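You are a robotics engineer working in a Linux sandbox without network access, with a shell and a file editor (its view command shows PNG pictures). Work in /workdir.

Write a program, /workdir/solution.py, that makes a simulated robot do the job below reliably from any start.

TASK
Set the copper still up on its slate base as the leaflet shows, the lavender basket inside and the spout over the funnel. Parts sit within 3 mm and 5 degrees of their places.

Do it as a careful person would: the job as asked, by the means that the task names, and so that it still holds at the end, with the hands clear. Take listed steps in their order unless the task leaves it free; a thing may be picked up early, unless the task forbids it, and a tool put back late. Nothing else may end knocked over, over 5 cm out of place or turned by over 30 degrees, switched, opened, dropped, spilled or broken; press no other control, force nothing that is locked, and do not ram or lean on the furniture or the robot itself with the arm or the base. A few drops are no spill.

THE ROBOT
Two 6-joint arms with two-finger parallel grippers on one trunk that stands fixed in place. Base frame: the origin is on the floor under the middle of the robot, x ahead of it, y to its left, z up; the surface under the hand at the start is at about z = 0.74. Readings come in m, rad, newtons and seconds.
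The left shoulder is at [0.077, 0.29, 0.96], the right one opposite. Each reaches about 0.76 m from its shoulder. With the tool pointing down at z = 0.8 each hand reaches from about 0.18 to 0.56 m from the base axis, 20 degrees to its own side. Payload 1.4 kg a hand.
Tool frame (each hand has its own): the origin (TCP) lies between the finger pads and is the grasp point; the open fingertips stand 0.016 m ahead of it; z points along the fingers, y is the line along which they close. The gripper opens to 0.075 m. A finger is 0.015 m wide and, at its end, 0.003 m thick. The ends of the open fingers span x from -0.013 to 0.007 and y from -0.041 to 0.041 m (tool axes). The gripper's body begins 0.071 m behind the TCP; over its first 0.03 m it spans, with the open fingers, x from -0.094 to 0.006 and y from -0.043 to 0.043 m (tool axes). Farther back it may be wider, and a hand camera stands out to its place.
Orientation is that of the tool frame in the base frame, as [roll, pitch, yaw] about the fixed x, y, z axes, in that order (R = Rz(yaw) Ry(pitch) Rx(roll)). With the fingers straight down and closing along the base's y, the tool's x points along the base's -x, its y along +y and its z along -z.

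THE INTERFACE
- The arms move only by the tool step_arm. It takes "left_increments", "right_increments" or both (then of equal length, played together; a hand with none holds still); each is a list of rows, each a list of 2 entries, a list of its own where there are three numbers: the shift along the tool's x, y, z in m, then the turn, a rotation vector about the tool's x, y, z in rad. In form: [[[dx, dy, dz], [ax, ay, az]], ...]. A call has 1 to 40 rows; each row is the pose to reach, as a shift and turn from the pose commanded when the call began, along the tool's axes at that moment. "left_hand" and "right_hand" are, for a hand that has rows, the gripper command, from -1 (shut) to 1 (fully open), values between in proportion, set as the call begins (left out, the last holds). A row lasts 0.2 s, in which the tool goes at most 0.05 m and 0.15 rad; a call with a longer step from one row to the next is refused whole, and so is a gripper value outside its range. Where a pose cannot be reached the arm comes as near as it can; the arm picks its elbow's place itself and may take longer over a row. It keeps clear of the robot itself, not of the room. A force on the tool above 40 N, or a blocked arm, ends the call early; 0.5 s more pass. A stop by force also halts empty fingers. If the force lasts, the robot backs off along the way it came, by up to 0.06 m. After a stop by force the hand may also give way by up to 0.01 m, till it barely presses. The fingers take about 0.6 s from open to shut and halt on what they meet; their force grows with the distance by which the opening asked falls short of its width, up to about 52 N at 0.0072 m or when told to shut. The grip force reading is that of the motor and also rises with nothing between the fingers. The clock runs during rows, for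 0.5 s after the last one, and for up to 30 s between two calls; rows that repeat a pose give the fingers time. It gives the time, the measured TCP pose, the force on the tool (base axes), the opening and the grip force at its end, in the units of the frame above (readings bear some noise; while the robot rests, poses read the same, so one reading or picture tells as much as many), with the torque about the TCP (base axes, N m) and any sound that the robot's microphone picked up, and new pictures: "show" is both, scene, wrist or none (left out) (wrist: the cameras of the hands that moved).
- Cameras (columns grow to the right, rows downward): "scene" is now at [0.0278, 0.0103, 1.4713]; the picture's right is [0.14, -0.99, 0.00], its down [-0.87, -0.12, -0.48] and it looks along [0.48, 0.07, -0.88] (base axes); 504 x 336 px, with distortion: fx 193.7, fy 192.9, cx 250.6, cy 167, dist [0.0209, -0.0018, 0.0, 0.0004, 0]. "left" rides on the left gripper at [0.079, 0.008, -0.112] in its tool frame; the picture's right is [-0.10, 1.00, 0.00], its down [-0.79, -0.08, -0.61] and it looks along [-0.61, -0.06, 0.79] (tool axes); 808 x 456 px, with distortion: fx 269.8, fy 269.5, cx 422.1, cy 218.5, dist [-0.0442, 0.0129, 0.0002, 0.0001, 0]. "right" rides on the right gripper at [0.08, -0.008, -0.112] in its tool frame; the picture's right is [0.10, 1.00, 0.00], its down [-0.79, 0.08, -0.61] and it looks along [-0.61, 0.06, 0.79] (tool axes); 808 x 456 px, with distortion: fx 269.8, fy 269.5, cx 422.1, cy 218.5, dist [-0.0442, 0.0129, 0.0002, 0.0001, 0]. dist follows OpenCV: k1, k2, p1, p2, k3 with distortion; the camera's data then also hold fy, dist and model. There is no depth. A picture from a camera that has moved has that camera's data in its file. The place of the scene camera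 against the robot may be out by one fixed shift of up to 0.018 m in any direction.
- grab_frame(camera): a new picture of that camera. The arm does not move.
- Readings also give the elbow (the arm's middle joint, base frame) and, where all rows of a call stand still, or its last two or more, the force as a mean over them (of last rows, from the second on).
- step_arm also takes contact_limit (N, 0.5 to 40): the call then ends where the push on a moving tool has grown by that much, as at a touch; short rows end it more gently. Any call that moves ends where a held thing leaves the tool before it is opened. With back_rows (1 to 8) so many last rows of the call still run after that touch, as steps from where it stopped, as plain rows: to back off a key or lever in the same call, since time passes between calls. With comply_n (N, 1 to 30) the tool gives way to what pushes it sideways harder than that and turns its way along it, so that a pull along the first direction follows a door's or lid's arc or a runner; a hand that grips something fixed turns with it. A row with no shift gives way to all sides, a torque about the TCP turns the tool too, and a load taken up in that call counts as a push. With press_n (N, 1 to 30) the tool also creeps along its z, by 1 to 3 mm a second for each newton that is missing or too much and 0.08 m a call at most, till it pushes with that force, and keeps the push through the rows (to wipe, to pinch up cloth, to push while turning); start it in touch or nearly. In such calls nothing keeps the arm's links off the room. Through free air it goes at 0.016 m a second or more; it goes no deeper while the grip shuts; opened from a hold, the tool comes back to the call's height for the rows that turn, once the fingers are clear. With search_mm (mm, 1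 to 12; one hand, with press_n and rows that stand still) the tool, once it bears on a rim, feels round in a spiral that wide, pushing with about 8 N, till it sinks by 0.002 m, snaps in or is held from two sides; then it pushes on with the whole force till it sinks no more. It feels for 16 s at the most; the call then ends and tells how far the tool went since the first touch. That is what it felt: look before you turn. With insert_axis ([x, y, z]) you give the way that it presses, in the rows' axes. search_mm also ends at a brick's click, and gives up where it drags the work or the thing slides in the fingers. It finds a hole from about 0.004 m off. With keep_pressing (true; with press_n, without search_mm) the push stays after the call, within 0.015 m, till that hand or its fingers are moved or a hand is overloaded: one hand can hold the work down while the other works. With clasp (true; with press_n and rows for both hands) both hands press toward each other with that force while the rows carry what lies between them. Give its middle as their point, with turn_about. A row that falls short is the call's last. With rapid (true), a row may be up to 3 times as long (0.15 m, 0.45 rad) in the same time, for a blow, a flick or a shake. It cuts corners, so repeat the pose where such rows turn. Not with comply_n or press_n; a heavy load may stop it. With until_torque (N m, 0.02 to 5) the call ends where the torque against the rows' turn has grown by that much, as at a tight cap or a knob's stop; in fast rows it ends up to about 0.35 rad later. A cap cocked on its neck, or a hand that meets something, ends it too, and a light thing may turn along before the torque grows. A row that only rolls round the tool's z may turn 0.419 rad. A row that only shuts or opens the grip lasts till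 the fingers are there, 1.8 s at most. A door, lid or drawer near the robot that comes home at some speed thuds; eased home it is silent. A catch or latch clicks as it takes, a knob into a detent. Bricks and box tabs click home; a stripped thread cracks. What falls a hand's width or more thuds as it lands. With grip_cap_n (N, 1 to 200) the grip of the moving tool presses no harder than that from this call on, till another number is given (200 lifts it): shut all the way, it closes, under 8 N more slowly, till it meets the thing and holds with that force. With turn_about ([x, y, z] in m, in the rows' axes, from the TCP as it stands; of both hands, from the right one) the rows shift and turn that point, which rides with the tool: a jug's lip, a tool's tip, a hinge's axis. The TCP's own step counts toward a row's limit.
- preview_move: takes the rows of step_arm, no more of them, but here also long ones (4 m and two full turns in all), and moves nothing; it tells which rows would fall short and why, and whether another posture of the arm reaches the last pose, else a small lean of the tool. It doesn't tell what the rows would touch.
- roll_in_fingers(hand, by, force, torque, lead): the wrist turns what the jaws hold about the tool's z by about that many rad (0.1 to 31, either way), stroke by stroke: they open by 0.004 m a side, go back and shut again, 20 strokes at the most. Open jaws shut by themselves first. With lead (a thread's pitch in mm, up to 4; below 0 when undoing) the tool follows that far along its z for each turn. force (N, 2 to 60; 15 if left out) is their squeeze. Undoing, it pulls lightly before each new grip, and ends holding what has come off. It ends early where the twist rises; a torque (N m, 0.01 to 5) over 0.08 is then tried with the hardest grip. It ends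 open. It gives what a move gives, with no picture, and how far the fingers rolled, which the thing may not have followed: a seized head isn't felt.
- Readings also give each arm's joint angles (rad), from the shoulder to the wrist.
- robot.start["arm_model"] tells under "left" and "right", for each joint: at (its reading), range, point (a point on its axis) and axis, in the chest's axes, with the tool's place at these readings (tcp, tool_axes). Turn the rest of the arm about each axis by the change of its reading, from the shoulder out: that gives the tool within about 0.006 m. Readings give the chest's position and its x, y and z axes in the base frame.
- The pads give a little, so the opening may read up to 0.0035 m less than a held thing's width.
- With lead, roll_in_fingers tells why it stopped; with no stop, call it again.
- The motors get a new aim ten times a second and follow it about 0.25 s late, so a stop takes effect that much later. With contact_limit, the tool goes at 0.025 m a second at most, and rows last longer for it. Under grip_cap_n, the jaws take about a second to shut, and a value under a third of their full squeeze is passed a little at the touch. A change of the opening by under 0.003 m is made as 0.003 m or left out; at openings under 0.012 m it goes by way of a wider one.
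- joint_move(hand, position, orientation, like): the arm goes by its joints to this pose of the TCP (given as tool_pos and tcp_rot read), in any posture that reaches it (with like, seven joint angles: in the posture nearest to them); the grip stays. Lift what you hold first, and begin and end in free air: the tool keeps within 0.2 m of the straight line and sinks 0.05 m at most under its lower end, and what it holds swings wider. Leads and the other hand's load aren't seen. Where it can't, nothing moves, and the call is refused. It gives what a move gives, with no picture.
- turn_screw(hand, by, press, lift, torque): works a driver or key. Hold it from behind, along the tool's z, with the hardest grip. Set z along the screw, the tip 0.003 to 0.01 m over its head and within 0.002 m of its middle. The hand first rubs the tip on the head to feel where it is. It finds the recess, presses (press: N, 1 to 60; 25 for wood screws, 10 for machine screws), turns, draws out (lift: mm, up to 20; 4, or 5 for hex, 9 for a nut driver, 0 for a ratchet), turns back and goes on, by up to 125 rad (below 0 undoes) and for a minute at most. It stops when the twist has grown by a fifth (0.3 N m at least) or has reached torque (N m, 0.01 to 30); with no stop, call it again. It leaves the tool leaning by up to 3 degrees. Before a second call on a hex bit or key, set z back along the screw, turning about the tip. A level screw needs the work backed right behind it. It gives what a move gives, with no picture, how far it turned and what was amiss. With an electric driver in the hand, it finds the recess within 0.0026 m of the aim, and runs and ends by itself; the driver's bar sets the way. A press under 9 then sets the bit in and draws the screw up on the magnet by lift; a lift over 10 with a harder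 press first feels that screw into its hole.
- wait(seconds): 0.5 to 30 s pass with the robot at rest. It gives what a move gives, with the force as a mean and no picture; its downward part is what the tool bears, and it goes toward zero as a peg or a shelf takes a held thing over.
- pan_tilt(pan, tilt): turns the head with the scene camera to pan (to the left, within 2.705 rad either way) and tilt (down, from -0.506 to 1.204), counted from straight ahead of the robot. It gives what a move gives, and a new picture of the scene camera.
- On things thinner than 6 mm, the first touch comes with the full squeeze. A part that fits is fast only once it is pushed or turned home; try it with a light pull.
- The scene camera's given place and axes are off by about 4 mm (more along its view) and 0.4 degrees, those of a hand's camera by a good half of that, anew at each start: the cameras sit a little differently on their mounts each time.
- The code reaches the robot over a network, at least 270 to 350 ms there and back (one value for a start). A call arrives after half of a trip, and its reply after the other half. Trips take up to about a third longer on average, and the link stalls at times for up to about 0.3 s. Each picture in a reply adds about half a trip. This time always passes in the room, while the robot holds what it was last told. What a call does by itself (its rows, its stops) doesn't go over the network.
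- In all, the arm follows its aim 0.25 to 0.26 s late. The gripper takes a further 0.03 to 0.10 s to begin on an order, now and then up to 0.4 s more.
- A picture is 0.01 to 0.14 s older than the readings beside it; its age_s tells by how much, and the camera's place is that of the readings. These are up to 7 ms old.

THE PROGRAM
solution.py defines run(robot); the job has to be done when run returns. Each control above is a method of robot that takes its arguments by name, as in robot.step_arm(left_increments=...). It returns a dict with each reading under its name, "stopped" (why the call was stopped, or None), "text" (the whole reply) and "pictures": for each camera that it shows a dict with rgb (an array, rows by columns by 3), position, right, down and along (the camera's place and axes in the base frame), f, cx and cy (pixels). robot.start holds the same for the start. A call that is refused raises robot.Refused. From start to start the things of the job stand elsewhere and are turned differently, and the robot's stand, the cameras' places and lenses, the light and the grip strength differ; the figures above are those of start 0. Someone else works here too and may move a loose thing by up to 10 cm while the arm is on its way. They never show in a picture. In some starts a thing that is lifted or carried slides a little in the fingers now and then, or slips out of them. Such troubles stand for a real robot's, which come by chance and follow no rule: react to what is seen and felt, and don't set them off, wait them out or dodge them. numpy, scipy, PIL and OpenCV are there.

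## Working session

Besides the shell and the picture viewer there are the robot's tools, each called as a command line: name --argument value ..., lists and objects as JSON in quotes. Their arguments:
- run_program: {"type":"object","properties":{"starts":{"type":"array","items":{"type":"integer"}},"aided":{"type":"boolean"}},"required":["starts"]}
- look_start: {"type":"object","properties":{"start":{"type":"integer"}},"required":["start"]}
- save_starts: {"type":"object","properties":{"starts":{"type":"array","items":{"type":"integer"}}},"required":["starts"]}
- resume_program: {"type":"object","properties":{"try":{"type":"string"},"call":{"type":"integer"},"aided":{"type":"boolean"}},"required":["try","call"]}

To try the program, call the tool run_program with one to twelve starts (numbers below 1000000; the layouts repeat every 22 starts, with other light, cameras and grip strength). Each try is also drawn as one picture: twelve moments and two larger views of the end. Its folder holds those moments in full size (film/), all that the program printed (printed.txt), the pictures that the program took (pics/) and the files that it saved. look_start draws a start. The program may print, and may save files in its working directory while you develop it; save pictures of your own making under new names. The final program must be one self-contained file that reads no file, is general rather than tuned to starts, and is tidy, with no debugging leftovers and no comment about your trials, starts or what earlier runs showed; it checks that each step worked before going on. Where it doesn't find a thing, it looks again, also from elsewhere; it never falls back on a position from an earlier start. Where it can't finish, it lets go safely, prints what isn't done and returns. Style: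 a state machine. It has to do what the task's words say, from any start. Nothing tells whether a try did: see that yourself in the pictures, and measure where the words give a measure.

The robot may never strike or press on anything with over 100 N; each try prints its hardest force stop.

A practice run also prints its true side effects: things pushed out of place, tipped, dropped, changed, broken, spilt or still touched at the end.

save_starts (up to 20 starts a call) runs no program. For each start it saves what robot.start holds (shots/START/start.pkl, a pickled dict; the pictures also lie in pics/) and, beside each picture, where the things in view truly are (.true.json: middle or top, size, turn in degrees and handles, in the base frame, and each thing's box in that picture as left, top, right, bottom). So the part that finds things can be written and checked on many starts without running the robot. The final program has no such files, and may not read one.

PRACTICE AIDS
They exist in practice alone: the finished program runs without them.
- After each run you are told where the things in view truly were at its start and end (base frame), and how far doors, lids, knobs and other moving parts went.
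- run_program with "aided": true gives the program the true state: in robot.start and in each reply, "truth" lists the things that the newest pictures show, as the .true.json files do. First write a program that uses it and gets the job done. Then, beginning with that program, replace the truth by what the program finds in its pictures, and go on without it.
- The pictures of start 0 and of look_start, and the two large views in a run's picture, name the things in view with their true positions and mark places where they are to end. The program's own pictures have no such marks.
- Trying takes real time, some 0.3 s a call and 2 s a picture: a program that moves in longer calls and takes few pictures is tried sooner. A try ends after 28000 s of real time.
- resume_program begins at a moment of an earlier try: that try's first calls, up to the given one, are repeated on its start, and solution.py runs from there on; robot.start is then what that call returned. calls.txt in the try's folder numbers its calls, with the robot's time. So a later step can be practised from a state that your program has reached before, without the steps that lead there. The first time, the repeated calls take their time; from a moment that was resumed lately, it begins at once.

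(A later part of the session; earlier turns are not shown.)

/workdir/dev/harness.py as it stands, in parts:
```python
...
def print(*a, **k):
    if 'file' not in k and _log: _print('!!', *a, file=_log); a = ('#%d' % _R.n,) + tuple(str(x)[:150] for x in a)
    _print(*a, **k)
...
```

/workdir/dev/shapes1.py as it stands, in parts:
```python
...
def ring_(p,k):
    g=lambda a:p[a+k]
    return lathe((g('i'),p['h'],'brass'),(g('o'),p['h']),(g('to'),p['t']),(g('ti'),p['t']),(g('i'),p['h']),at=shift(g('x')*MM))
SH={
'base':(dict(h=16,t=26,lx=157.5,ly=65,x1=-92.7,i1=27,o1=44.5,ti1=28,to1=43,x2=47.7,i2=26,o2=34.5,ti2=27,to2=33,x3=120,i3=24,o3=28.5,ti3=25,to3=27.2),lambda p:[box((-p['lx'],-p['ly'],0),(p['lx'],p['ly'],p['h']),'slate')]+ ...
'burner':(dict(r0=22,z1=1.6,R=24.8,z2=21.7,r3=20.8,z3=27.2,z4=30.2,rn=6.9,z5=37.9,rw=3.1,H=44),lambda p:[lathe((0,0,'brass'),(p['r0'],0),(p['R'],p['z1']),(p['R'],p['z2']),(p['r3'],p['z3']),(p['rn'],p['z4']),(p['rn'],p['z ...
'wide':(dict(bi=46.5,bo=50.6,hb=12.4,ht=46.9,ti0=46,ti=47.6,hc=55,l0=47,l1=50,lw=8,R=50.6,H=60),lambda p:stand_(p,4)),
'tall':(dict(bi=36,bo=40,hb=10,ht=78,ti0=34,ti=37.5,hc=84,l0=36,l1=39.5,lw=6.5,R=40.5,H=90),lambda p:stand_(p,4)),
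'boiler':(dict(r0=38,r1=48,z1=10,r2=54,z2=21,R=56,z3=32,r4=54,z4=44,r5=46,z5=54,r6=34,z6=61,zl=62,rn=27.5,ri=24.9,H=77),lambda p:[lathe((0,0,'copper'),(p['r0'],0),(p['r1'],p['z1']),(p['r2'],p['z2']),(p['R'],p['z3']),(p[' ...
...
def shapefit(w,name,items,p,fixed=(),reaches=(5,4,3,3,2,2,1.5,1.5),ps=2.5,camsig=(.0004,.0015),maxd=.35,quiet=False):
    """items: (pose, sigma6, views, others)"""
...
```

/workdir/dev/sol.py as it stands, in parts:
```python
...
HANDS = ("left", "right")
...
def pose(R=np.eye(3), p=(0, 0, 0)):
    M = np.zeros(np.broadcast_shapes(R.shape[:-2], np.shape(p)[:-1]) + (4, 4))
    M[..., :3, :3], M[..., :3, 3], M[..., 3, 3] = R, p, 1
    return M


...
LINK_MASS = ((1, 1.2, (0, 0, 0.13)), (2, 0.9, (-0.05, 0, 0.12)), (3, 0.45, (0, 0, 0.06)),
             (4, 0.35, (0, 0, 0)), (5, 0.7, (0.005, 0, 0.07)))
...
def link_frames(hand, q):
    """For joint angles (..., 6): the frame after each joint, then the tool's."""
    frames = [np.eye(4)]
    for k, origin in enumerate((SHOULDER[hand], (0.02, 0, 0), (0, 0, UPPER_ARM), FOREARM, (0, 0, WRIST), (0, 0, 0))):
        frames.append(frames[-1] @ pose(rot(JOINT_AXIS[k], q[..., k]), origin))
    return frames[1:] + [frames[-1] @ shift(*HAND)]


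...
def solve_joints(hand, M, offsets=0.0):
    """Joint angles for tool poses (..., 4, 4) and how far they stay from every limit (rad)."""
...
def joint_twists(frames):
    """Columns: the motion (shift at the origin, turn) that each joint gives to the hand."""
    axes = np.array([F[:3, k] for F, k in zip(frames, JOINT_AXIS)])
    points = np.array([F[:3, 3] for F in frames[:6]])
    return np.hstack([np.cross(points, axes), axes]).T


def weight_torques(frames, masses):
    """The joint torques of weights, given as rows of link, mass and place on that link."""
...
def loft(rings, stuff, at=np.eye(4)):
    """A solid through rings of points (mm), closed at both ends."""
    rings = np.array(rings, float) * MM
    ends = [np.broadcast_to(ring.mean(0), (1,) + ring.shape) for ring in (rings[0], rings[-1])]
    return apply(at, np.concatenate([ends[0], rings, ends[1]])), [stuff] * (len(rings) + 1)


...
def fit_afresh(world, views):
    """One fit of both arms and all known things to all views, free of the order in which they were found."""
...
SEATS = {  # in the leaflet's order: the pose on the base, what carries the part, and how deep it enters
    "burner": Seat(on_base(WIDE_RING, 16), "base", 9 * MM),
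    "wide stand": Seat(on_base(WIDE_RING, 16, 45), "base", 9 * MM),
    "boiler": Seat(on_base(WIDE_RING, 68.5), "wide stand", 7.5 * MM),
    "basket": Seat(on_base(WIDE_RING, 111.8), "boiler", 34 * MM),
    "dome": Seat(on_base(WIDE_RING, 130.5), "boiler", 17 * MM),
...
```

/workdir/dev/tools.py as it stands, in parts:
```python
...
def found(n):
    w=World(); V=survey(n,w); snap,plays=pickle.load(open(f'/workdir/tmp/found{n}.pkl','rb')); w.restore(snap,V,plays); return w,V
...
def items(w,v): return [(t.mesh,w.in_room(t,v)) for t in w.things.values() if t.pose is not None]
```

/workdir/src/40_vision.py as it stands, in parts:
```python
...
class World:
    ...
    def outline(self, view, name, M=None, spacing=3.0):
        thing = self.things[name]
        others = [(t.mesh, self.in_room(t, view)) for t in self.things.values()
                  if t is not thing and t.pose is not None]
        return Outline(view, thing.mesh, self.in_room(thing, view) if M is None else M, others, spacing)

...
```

View /workdir/tmp/a.png

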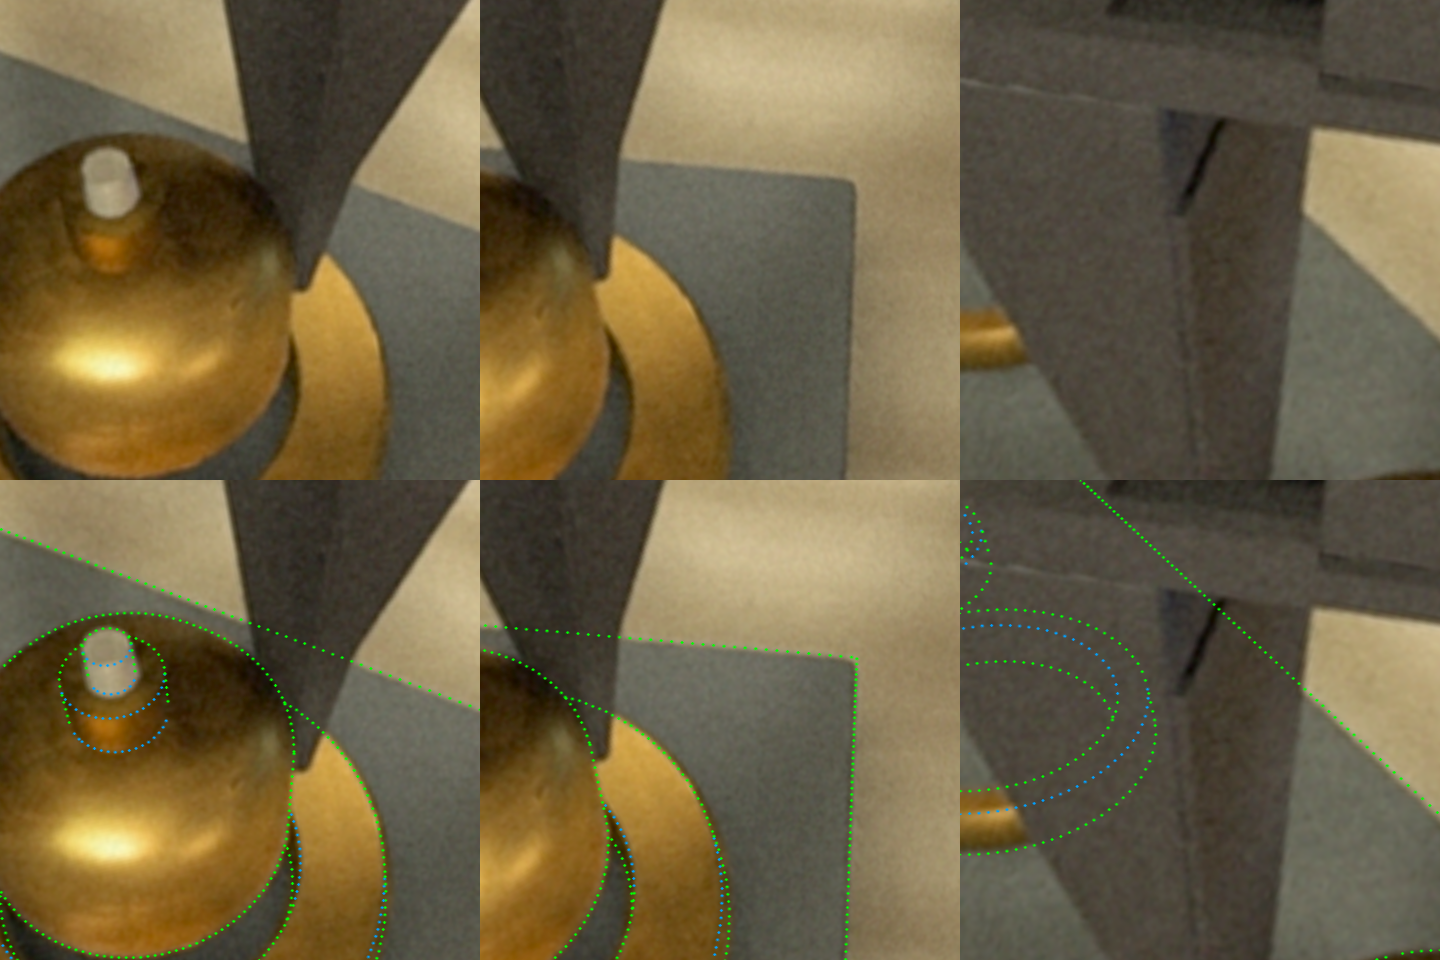

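```bash
cd /workdir && cat src/20_mesh.py; cat dev/shapes1.py | head -120
```

```text
# ---------------------------------------------------------------- meshes

def lathe(*profile, sides=48, at=np.eye(4)):
    """A turned solid. Rows are r, z in mm, anticlockwise, and the stuff from there on."""
    rz = np.array([row[:2] for row in profile], float) * MM
    a = np.arange(sides) * 2 * np.pi / sides
    grid = np.stack([rz[:, :1] * np.cos(a), rz[:, :1] * np.sin(a), rz[:, 1:] + 0 * a], -1)
    stuffs = []
    for row in profile[:-1]:
        stuffs.append(row[2] if len(row) > 2 else stuffs[-1])
    return apply(at, grid), stuffs


def loft(rings, stuff, at=np.eye(4)):
    """A solid through rings of points (mm), closed at both ends."""
    rings = np.array(rings, float) * MM
    ends = [np.broadcast_to(ring.mean(0), (1,) + ring.shape) for ring in (rings[0], rings[-1])]
    return apply(at, np.concatenate([ends[0], rings, ends[1]])), [stuff] * (len(rings) + 1)


def box(low, high, stuff, at=np.eye(4)):
    corners = ((low[0], low[1]), (high[0], low[1]), (high[0], high[1]), (low[0], high[1]))
    return loft([[(x, y, z) for x, y in corners] for z in (low[2], high[2])], stuff, at)


def bent_tube(start, corner, end, bend, radius, stuff, sides=20):
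    """A tube in the x-z plane with one rounded corner; all in mm."""
    start, corner, end = (np.array([x, 0, z], float) for x, z in (start, corner, end))
    a, b = corner + bend * unit(start - corner), corner + bend * unit(end - corner)
    t = np.linspace(0, 1, 5)[:, None]
    path = np.vstack([start, (1 - t) ** 2 * a + 2 * t * (1 - t) * corner + t * t * b, end])
    step = unit(np.diff(path, axis=0))
    across = np.cross(Y, unit(np.vstack([step[:1], step[:-1] + step[1:], step[-1:]])))
    angle = np.arange(sides)[:, None] * 2 * np.pi / sides
    return loft(path[:, None] + radius * (across[:, None] * np.cos(angle) + Y * np.sin(angle)), stuff)


class Field:
    """Tells the distance from any points to the nearest of a fixed set."""

    def __init__(self, points, cell, border):
        self.points, self.cell, self.low = np.float32(points), cell, np.float32(points.min(0) - border)
        index = np.full(np.ceil((points.max(0) + border - self.low) / cell).astype(int) + 1, -1, np.int32)
        index[tuple(np.round((points - self.low) / cell).astype(int).T)] = np.arange(len(points))
        self.nearest = index[tuple(ndimage.distance_transform_edt(index < 0, return_distances=False, return_indices=True))]

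    def __call__(self, points):
        at = np.clip(((points - self.low) / self.cell + 0.5).astype(int), 0, np.array(self.nearest.shape) - 1)
        return np.linalg.norm(points - self.points[self.nearest[at[..., 0], at[..., 1], at[..., 2]]], axis=-1)


class Mesh:
    """Quads and their edges: gives the outline seen from a point, and what a ray meets."""

    def __init__(self, *pieces):
        quads, edges, faces, stuffs = [], [], [], []
        for grid, bands in pieces:
            rows, sides = grid.shape[:2]
            beside = np.roll(grid, -1, 1)
            ids = len(stuffs) + np.arange((rows - 1) * sides).reshape(rows - 1, sides)
            quads.append(np.stack([grid[:-1], beside[:-1], beside[1:], grid[1:]], 2))
            stuffs += [stuff for stuff in bands for _ in range(sides)]
            edges += [np.stack([grid[1:-1], beside[1:-1]], 2), np.stack([grid[:-1], grid[1:]], 2)]
            faces += [np.stack([ids[:-1], ids[1:]], -1), np.stack([np.roll(ids, 1, 1), ids], -1)]
            if np.allclose(grid[0], grid[-1]):
                edges.append(np.stack([grid[0], beside[0]], 1))
                faces.append(np.stack([ids[-1], ids[0]], -1))
        self.quads = np.concatenate([a.reshape(-1, 4, 3) for a in quads])
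        self.edges = np.concatenate([a.reshape(-1, 2, 3) for a in edges])
        self.faces = np.concatenate([a.reshape(-1, 2) for a in faces])
        self.stuff = np.array(stuffs)
        cross = np.cross(self.quads[:, 2] - self.quads[:, 0], self.quads[:, 3] - self.quads[:, 1])
        self.area, self.normal = np.linalg.norm(cross, axis=1) / 2, unit(cross * 1e6)
        self.middle = self.quads.mean(1)
        a, b = self.faces.T
        self.crease = ((self.normal[a] * self.normal[b]).sum(1) < 0.6) | (self.stuff[a] != self.stuff[b])
        self.crease &= (self.stuff[a] != "inside") | (self.stuff[b] != "inside")
        self.corners = np.unique(self.quads.reshape(-1, 3).round(5), axis=0)
        self.centre = (self.corners.min(0) + self.corners.max(0)) / 2
        self.radius = np.linalg.norm(self.corners - self.centre, axis=1).max()
        self.mass_centre = self.area @ self.middle / self.area.sum()

    def surface(self, spacing):
        """Points all over the faces, about so far apart."""
        sides = np.linalg.norm(self.quads - np.roll(self.quads, -1, 1), axis=2)
        counts = np.ceil(np.maximum(sides[:, :2], sides[:, 2:]) / spacing).astype(int) + 1
        points = []
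        for m, n in np.unique(counts, axis=0):
            a, b, c, d = self.quads[(counts == (m, n)).all(1)].transpose(1, 0, 2)
            u, v = np.linspace(0, 1, m)[:, None, None, None], np.linspace(0, 1, n)[:, None, None]
            points.append(((a + u * (b - a)) * (1 - v) + (d + u * (c - d)) * v).reshape(-1, 3))
        points = np.concatenate(points)
        return points[np.unique(np.round(points / spacing), axis=0, return_index=True)[1]]

    def distance(self):
        return Field(self.surface(1.4 * MM), 2 * MM, 24 * MM)

    def spheres(self):
        """A rough cover of the faces: rows of x, y, z and radius."""
        points = self.surface(max(np.sqrt(self.area.sum() / 110), 7 * MM))
        return np.column_stack([points, np.full(len(points), 2 * MM)])

    def tops(self, M, xy):
        """Seen from above at the pose M: the height at each place (nan beside the mesh), and the stuff there."""
        eye, points = M[:3, 3] + 20 * Z, np.column_stack([xy, np.full(len(xy), M[2, 3])])
        share, face = self.cast(apply(inverse(M), eye), apply(inverse(M), points))
        return np.where(np.isfinite(share), eye[2] - 20 * share, np.nan), self.stuff[face]

    def cast(self, eye, points):
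        """For rays from eye through points: share of the way at which a face is met, and that face."""
        share, face = np.full(len(points), np.inf), np.zeros(len(points), int)
        way, to_centre = points - eye, self.centre - eye
        near = np.flatnonzero(to_centre @ to_centre - (unit(way) @ to_centre) ** 2 < self.radius ** 2)
        if not len(near):
            return share, face
        height = ((self.middle - eye) * self.normal).sum(1)
        front = np.flatnonzero(height < 0)
        quads = self.quads[front] - eye
        sides = np.cross(quads, np.roll(quads, -1, 1)).astype(np.float32)
        rays = way[near].astype(np.float32)
        within = rays @ sides[:, 0].T <= 0
        for k in (1, 2, 3):
            within &= rays @ sides[:, k].T <= 0
        i, j = np.nonzero(within)
        i, j = near[i], front[j]
        t = height[j] / np.minimum((way[i] * self.normal[j]).sum(1), -1e-12)
        order = np.argsort(-t)
        share[i[order]], face[i[order]] = t[order], j[order]
        return share, face

    def outline(self, eye, spacing):
        """Visible points on rims and creases, a given angle apart: points, outward normals,
        whether each is a rim, and the face that it bounds."""
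        a, b = (((eye - self.middle) * self.normal).sum(1) > 0)[self.faces.T]
        chosen = np.flatnonzero((a != b) | (a & self.crease))
        ends = self.edges[chosen]
        ray = ends.mean(1) - eye
        distance = np.linalg.norm(ray, axis=1)
        normal = np.cross(ends[:, 1] - ends[:, 0], ray) / distance[:, None] ** 2
        span = np.linalg.norm(normal, axis=1)
        run = np.cumsum(span)
        at = np.arange(spacing / 2, run[-1], spacing)
        k = np.searchsorted(run, at)
        points = ends[k, 1] + ((run[k] - at) / span[k])[:, None] * (ends[k, 0] - ends[k, 1])
        edge, normal = chosen[k], unit(normal[k])
        face = np.where(a[edge], self.faces[edge, 0], self.faces[edge, 1])
        normal *= np.where(((points - self.middle[face]) * normal).sum(1) < 0, -1, 1)[:, None]
        seen = self.cast(eye, points + 0.2 * MM * normal)[0] > 1 - 1.2 * MM / distance[k]
        return points[seen], normal[seen], (a != b)[edge[seen]], face[seen]


from tools import *
def legs(p,n):
    return [box((p['l0'],-p['lw'],p['hb']-.5),(p['l1'],p['lw'],p['ht']+.5),'iron',pose(rot_z(k*2*np.pi/n))) for k in range(n)]
def stand_(p,n):
    return [lathe((p['bi'],0,'iron'),(p['bo'],0),(p['bo'],p['hb']),(p['bi'],p['hb']),(p['bi'],0)),
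     lathe((p['ti0'],p['ht'],'iron'),(p['R'],p['ht']),(p['R'],p['H']),(p['ti'],p['H']),(p['ti0'],p['hc']),(p['ti0'],p['ht']))]+legs(p,n)
def ring_(p,k):
    g=lambda a:p[a+k]
    return lathe((g('i'),p['h'],'brass'),(g('o'),p['h']),(g('to'),p['t']),(g('ti'),p['t']),(g('i'),p['h']),at=shift(g('x')*MM))
SH={
'base':(dict(h=16,t=26,lx=157.5,ly=65,x1=-92.7,i1=27,o1=44.5,ti1=28,to1=43,x2=47.7,i2=26,o2=34.5,ti2=27,to2=33,x3=120,i3=24,o3=28.5,ti3=25,to3=27.2),lambda p:[box((-p['lx'],-p['ly'],0),(p['lx'],p['ly'],p['h']),'slate')]+[ring_(p,k) for k in '123']),
'burner':(dict(r0=22,z1=1.6,R=24.8,z2=21.7,r3=20.8,z3=27.2,z4=30.2,rn=6.9,z5=37.9,rw=3.1,H=44),lambda p:[lathe((0,0,'brass'),(p['r0'],0),(p['R'],p['z1']),(p['R'],p['z2']),(p['r3'],p['z3']),(p['rn'],p['z4']),(p['rn'],p['z5']),(p['rw'],p['z5'],'white'),(p['rw'],p['H']),(0,p['H']))]),
'wide':(dict(bi=46.5,bo=50.6,hb=12.4,ht=46.9,ti0=46,ti=47.6,hc=55,l0=47,l1=50,lw=8,R=50.6,H=60),lambda p:stand_(p,4)),
'tall':(dict(bi=36,bo=40,hb=10,ht=78,ti0=34,ti=37.5,hc=84,l0=36,l1=39.5,lw=6.5,R=40.5,H=90),lambda p:stand_(p,4)),
'boiler':(dict(r0=38,r1=48,z1=10,r2=54,z2=21,R=56,z3=32,r4=54,z4=44,r5=46,z5=54,r6=34,z6=61,zl=62,rn=27.5,ri=24.9,H=77),lambda p:[lathe((0,0,'copper'),(p['r0'],0),(p['r1'],p['z1']),(p['r2'],p['z2']),(p['R'],p['z3']),(p['r4'],p['z4']),(p['r5'],p['z5']),(p['r6'],p['z6']),(p['r6'],p['zl']),(p['rn'],p['zl']),(p['rn'],p['H']),(p['ri'],p['H']),(p['ri'],20),(0,20))]),
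'basket':(dict(r0=20,z1=4,R=23,zf=33,zt=35,rf=28,rl=23,zl=38,rs=3.5,zk=43,rk=7,zc=57,rc=5,H=59),lambda p:[lathe((0,0,'steel'),(p['r0'],0),(p['R'],p['z1']),(p['R'],p['zf']),(p['rf'],p['zf']),(p['rf'],p['zt']),(p['rl'],p['zt'],'lavender'),(p['rs'],p['zl'],'brass'),(p['rs'],p['zk']),(p['rk'],p['zk']),(p['rk'],p['zc']),(p['rc'],p['H']),(0,p['H']))]),
'dome':(dict(rb=34,zb=14,r1=40,z1=24,R=43.5,z2=34,r3=39,z3=47,r4=27,z4=57,rn=11.5,z5=66,ri=9,rh=6,zh=77,H=83),lambda p:[lathe((0,30,'copper'),(29,30),(29,0),(p['rb'],0),(p['rb'],p['zb']),(p['r1'],p['z1']),(p['R'],p['z2']),(p['r3'],p['z3']),(p['r4'],p['z4']),(p['rn'],p['z5']),(p['rn'],p['H']),(p['ri'],p['H']),(p['rh'],p['zh']),(p['rh'],60),(0,60))]),
'flask':(dict(R=22,za=7,zb=25,zs=30,rn=11,zn=43,ri=7.5,H=56),lambda p:[lathe((0,0,'glass'),(p['R'],0),(p['R'],p['za'],'navy'),(p['R'],p['zb'],'glass'),(p['R'],p['zs']),(p['rn'],p['zn']),(p['rn'],p['H']),(p['ri'],p['H']),(p['ri'],40),(0,40))]),
'funnel':(dict(rs=5,zs=12,zc=26,R=20.5,zb=32,Rb=21,ri=19,rh=3.5,zh=13,H=34),lambda p:[lathe((p['rh'],0,'white'),(p['rs'],0),(p['rs'],p['zs']),(p['R'],p['zc']),(p['R'],p['zb'],'navy'),(p['Rb'],p['H']),(p['ri'],p['H'],'white'),(p['ri'],p['zc']),(p['rh'],p['zh']),(p['rh'],0))]),
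'pot':(dict(r0=31,z0=8,R=41.5,Hp=70,ri=38.5,rt=11,ti=8.5,H=90,zs=22,xs=72,zs1=16,zs2=6,rs=3),lambda p:[lathe((0,0,'copper'),(p['r0'],0),(p['r0'],p['z0']),(p['R'],p['z0']),(p['R'],p['Hp']),(p['ri'],p['Hp'],'inside'),(p['ri'],15),(0,15)),lathe((0,50,'brass'),(p['rt'],50),(p['rt'],p['H']),(p['ti'],p['H'],'inside'),(6,p['H']-4),(6,70),(0,70)),bent_tube((40,p['zs']),(p['xs'],p['zs1']),(p['xs'],p['zs2']),5,p['rs'],'brass',12)]),
'pipe':(dict(rh=9.5,rc=10.5,hc=4,H=40,ri=6.5,zt=26,L=140,z1=4,rb=14,rt=6,ze=-25,re=10.5,he=4),lambda p:[lathe((0,-13,'brass'),(3,-13),(5,-9),(5,0),(p['rc'],0),(p['rc'],p['hc']),(p['rh'],p['hc']),(p['rh'],p['H']),(p['ri'],p['H'],'inside'),(4.5,p['H']-3),(4.5,20),(0,20),sides=32),bent_tube((7,p['zt']),(p['L'],p['z1']),(p['L'],p['ze']+2),p['rb'],p['rt'],'copper'),lathe((0,-13,'brass'),(3,-13),(5,-9),(5,0),(p['re'],0),(p['re'],p['he']),(0,p['he']),sides=32,at=shift(p['L']*MM,0,p['ze']*MM))]),
'thermo':(dict(r0=1.5,z1=5,rs=4,zc=14,rc=9.5,zd=25,rg=6,zg=58,rt=3,H=62),lambda p:[lathe((0,0,'steel'),(p['r0'],0),(p['rs'],p['z1']),(p['rs'],p['zc'],'cork'),(p['rc'],p['zc']),(p['rc'],p['zd']),(p['rg'],p['zd'],'white'),(p['rg'],p['zg']),(p['rt'],p['H']),(0,p['H']),sides=24)]),
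}
def hole(x,z,r): return lathe((0,z-1,'iron'),(r,z-1),(r,z+.1),(0,z+.1),sides=16,at=shift(x*MM))
EX={
'block':(dict(l=162.5,w=20,h=20,c0=-155,c1=-120,cw=17,H=45,x1=3,r1=6.5,x2=63,r2=6,x3=134,r3=7),lambda p:[box((-p['l'],-p['w'],0),(p['l'],p['w'],p['h']),'oak'),box((p['c0'],-p['cw'],p['h']),(p['c1'],p['cw'],p['H']),'oak')]+[hole(p['x'+k],p['h'],p['r'+k]) for k in '123']),
'leaflet':(dict(w=210,y0=-96,y1=40,H=264,y2=96,w2=100),lambda p:[loft([[(x,p['y0'],0),(x,p['y0']+3,0),(x,p['y1']+3,p['H']),(x,p['y1'],p['H'])] for x in (-p['w'],p['w'])],'white')]),
'feeder':(dict(w=60,y0=-51,y1=59,H=75),lambda p:[box((-p['w'],p['y0'],0),(p['w'],p['y1'],p['H']),'iron')]),
}
SH.update(EX)
if os.path.exists('/workdir/tmp/shapes.json'):
    for n,p in json.load(open('/workdir/tmp/shapes.json')).items(): SH[n][0].update({k:v for k,v in p.items() if k in SH[n][0]})
def saveshapes(): json.dump({n:{k:round(float(v),2) for k,v in SH[n][0].items()} for n in SH},open('/workdir/tmp/shapes.json','w'))
def mk(name,p=None): return Mesh(*SH[name][1](p or SH[name][0]))
def edge_of(mesh,P):
    a=mesh.edges[:,0]; d=mesh.edges[:,1]-a; L=(d*d).sum(1)+1e-14
    t=np.clip((P@d.T-(a*d).sum(1))/L,0,1)
    dist=(P*P).sum(1)[:,None]-2*P@a.T+(a*a).sum(1)-2*t*(P@d.T-(a*d).sum(1))+t*t*L
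    e=dist.argmin(1); return e,t[np.arange(len(P)),e]
def shapefit(w,name,items,p,fixed=(),reaches=(5,4,3,3,2,2,1.5,1.5),ps=2.5,camsig=(.0004,.0015),maxd=.35,quiet=False):
    """items: (pose, sigma6, views, others)"""
    p=dict(p); keys=[k for k in p if k not in fixed]; nk=len(keys)
    views=[(i,v) for i,it in enumerate(items) for v in it[2]]; n=nk+6*len(items)+6*len(views); x=np.zeros(n)
    sig=np.r_[[ps]*nk,np.concatenate([it[1] for it in items]),np.tile(np.repeat(camsig,3),len(views))]
    for _,v in views: v.update()
    for R in reaches:
        mesh=mk(name,p); dE=np.array([(mk(name,{**p,k:p[k]+.01}).edges-mesh.edges)/.01 for k in keys]).reshape(nk,len(mesh.edges),2,3)
        H=np.diag(sig**-2.); g=-x/sig**2; res=[]
        for k,(i,v) in enumerate(views):
            M=items[i][0]; o=Outline(v,mesh,M,items[i][3],2.5)
            if len(o)<10: continue
            d,wt=o.match(v,R); e,t=edge_of(mesh,apply(inverse(M),o.points))
            dP=dE[:,e,0]*(1-t[:,None])+dE[:,e,1]*t[:,None]
            J=np.c_[((dP@M[:3,:3].T)*o.wrench[:,:3]).sum(2).T,o.wrench@twists_about(M[:3,3]),-o.wrench@twists_about(v.eye)]
            idx=np.r_[np.arange(nk),nk+6*i+np.arange(6),nk+6*len(items)+6*k+np.arange(6)]
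            wt=wt*.3
            H[np.ix_(idx,idx)]+=J.T@(J*wt[:,None])/.25; g[idx]+=J.T@(wt*d)/.25; res.append(d[wt>.1])
        dx=np.linalg.solve(H,g); x+=dx
        for k,u in zip(keys,dx): p[k]+=u
        for M,u in zip([it[0] for it in items]+[v.camera for _,v in views],dx[nk:].reshape(-1,6)): M[:3,3]+=u[:3]; M[:3,:3]=turn(u[3:])@M[:3,:3]
    sd=np.sqrt(np.diag(np.linalg.inv(H)))
    if not quiet: print(name,'rms %.2f'%np.concatenate(res).std(),len(views),'views','dict('+', '.join('%s=%.1f'%(k,p[k]) for k in p)+')','loose:',{k:round(s,1) for k,s in zip(keys,sd) if s>.3})
    return p
```

```bash
cd /workdir && cat > tmp/t1.py <<'E'
from shapes1 import *
def slab(p):
    def rect(d,z,c):
        x,y=p['lx']-d,p['ly']-d
        return [(x,y-c,z),(x-c,y,z),(-x+c,y,z),(-x,y-c,z),(-x,-y+c,z),(-x+c,-y,z),(x-c,-y,z),(x,-y+c,z)]
    return loft([[(sx*(p['lx']-d),sy*(p['ly']-d),z) for sx,sy in ((-1,-1),(1,-1),(1,1),(-1,1))] for d,z in ((p['b0'],0),(0,p['b0']),(0,p['h']-p['bz']),(p['b'],p['h']))],'slate')
SH['base']=(dict(h=18,t=26,lx=157.5,ly=65,b=1.5,bz=1.5,b0=1.,x1=-92.6,i1=27.1,o1=44.3,ti1=28.1,to1=43,x2=47.5,i2=25.9,o2=34.3,ti2=26.9,to2=33,x3=119.8,i3=24,o3=28.5,ti3=25,to3=27.2),lambda p:[slab(p)]+[ring_(p,k) for k in '123'])
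its=[]
for n in (0,2,6,8,11,15,17,19,31):
    w,V=found(n); fit_afresh(w,V)
    zs={k:(t.pose[2,3]-.74)*1e3 for k,t in w.things.items() if t.pose is not None and k not in('pipe','thermometer','funnel')}
    print(n,'base z %.2f others %.2f'%(zs.pop('base'),np.mean(list(zs.values()))))
    B=w.things['base'].pose.copy()
    its.append((B,np.r_[[.002]*3,.002,.002,.01],[v for v in V if len(w.outline(v,'base'))>60],[(t.mesh,t.pose) for k,t in w.things.items() if k!='base' and t.pose is not None]))
z0=[i[0][2,3] for i in its]
p=shapefit(w,'base',its,SH['base'][0],fixed=('t',),reaches=(3,2,2,1.5,1.5),maxd=.35)
print([(i[0][2,3]-z)*1e3 for i,z in zip(its,z0)])
E
./py tmp/t1.py
```

```text
0 base z 0.56 others -0.01
2 base z 0.62 others -0.04
6 base z 0.63 others 0.03
8 base z 0.62 others 0.00
11 base z 0.74 others -0.03
15 base z 0.62 others -0.02
17 base z 0.54 others -0.00
19 base z 0.59 others 0.01
31 base z 0.54 others -0.03
base rms 0.21 134 views dict(h=17.5, t=26.0, lx=157.8, ly=65.1, b=1.3, bz=1.2, b0=2.0, x1=-92.9, i1=26.9, o1=44.4, ti1=28.0, to1=43.1, x2=47.6, i2=25.6, o2=34.4, ti2=26.8, to2=33.0, x3=119.8, i3=23.7, o3=28.6, ti3=24.9, to3=27.4) loose: {}
[np.float64(-0.8361486929284734), np.float64(-1.1397998327781211), np.float64(-0.9264000552275942), np.float64(-0.8913971318923464), np.float64(-0.829051778376666), np.float64(-1.0836593225427293), np.float64(-0.9931953282812378), np.float64(-1.1216331740302454), np.float64(-0.9769303180451328)]
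```

```bash
cd /workdir && cat > dev/lagfit.py <<'E'
from tools import *
from scipy.optimize import least_squares
def load(runs):
    R=[]
    for r in runs:
        for f in glob.glob(f'/workdir/runs/{r}*/calls.pkl'): R.append(pickle.load(open(f,'rb')))
    return R
PARTS=list(SEATS)
def prep(R):
    for C in R:
        for c in C:
            fr=link_frames(c['h'],c['q']); c['tau']=weight_torques(fr,[(6,1,c.get('com',(0,0,.02)))]); c['own']=weight_torques(fr,LINK_MASS)
            tw=joint_twists(fr); p=fr[-1][:3,3]; c['J']=tw[:3]+np.cross(tw[3:].T,p).T
            c['lag']=c['cmd'][-1]-c['q']
def sim(R,f,q0,comp,mass,own,gain,usable,decay=.3):
    E=[];T=[]
    for C in R:
        S={h:np.zeros(6) for h in HANDS}; B={h:np.zeros(6) for h in HANDS}
        for c in C:
            h=c['h']; s=S[h]
            for d in np.diff(np.vstack([c['c0'],c['cmd']]),axis=0): s=s+(np.sign(d)-s)*(1-np.exp(-np.abs(d)/q0))
            S[h]=s; B[h]=B[h]*np.exp(-np.abs(c['cmd'][-1]-c['c0']).max()/decay)
            m=mass.get(c['held'],0); r=c['lag']-(f*s-comp*c['tau']*m+own*c['own'])
            if usable(c):
                E.append(np.r_[c['J']@(r-B[h]),.03*(r-B[h])]); T.append(c); B[h]=B[h]+gain*(r-B[h])
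    return np.array(E)*1e3,T
E
cat > tmp/t1.py <<'E'
from lagfit import *
R=load(['009']); prep(R)
L=pickle.load(open('runs/010_start9/L.pkl','rb')); C=[]
for a,b in zip(L,L[1:]):
    if b[0] in('wait','zero','tiny','tiny4'): continue
    C.append(dict(n=-1,h='left',c0=solve_joints('left',a[1])[0],cmd=solve_joints('left',b[1][None])[0],q=solve_joints('left',b[2])[0],held='boiler'))
prep([C]); R.append(C)
bad={24,32,33,34,35,42,50,51,52,53,54,61,69,70,71,72}
us=lambda c:c['n'] not in bad
def un(x): return x[:6]*1e-3,abs(x[6])*1e-3,np.r_[0,x[7],x[7],x[8],x[9],x[9]]*1e-3,{'burner':x[10],'wide stand':x[11],'boiler':.4},np.r_[0,x[12:15],0,0]*1e-3
for gain in (0,.3,.5,.7,1):
    r=least_squares(lambda x:sim(R,*un(x),gain,us)[0].ravel(),np.r_[2,5,5,5,2,3,8,12,30,50,.1,.2,0,0,0])
    E,T=sim(R,*un(r.x),gain,us); big=np.array([np.abs(c['cmd'][-1]-c['c0']).max()>.06 for c in T])
    print(gain,r.x,'\n   big',E[big,:3].std(0),'small',E[~big,:3].std(0))
E
./py tmp/t1.py
```

```text
0 [ 1.43  4.66  3.26  2.54  1.09 -1.45  4.13 10.02 65.25  4.69  0.13  0.3   0.17 -0.46 -1.26] 
   big [0.9  0.82 0.87] small [0.55 0.51 0.91]
0.3 [ 1.26  4.96  3.16  2.38  1.27  0.37  4.56 10.19 61.47 43.14  0.11  0.3   0.06 -0.3  -0.97] 
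   big [0.85 0.8  0.88] small [0.55 0.48 0.85]
0.5 [ 1.16  4.94  3.16  2.29  1.33  0.58  4.67 10.4  56.69 43.44  0.09  0.29  0.04 -0.25 -0.97] 
   big [0.84 0.79 0.88] small [0.55 0.48 0.83]
0.7 [ 1.07  4.91  3.23  2.28  1.35  0.76  4.9  10.59 52.52 43.11  0.08  0.27  0.03 -0.23 -1.  ] 
   big [0.84 0.79 0.87] small [0.56 0.5  0.82]
1 [ 0.98  4.9   3.4   2.39  1.28  1.    5.61 10.76 48.85 40.86  0.07  0.26  0.02 -0.21 -1.01] 
   big [0.85 0.8  0.86] small [0.59 0.55 0.83]
```

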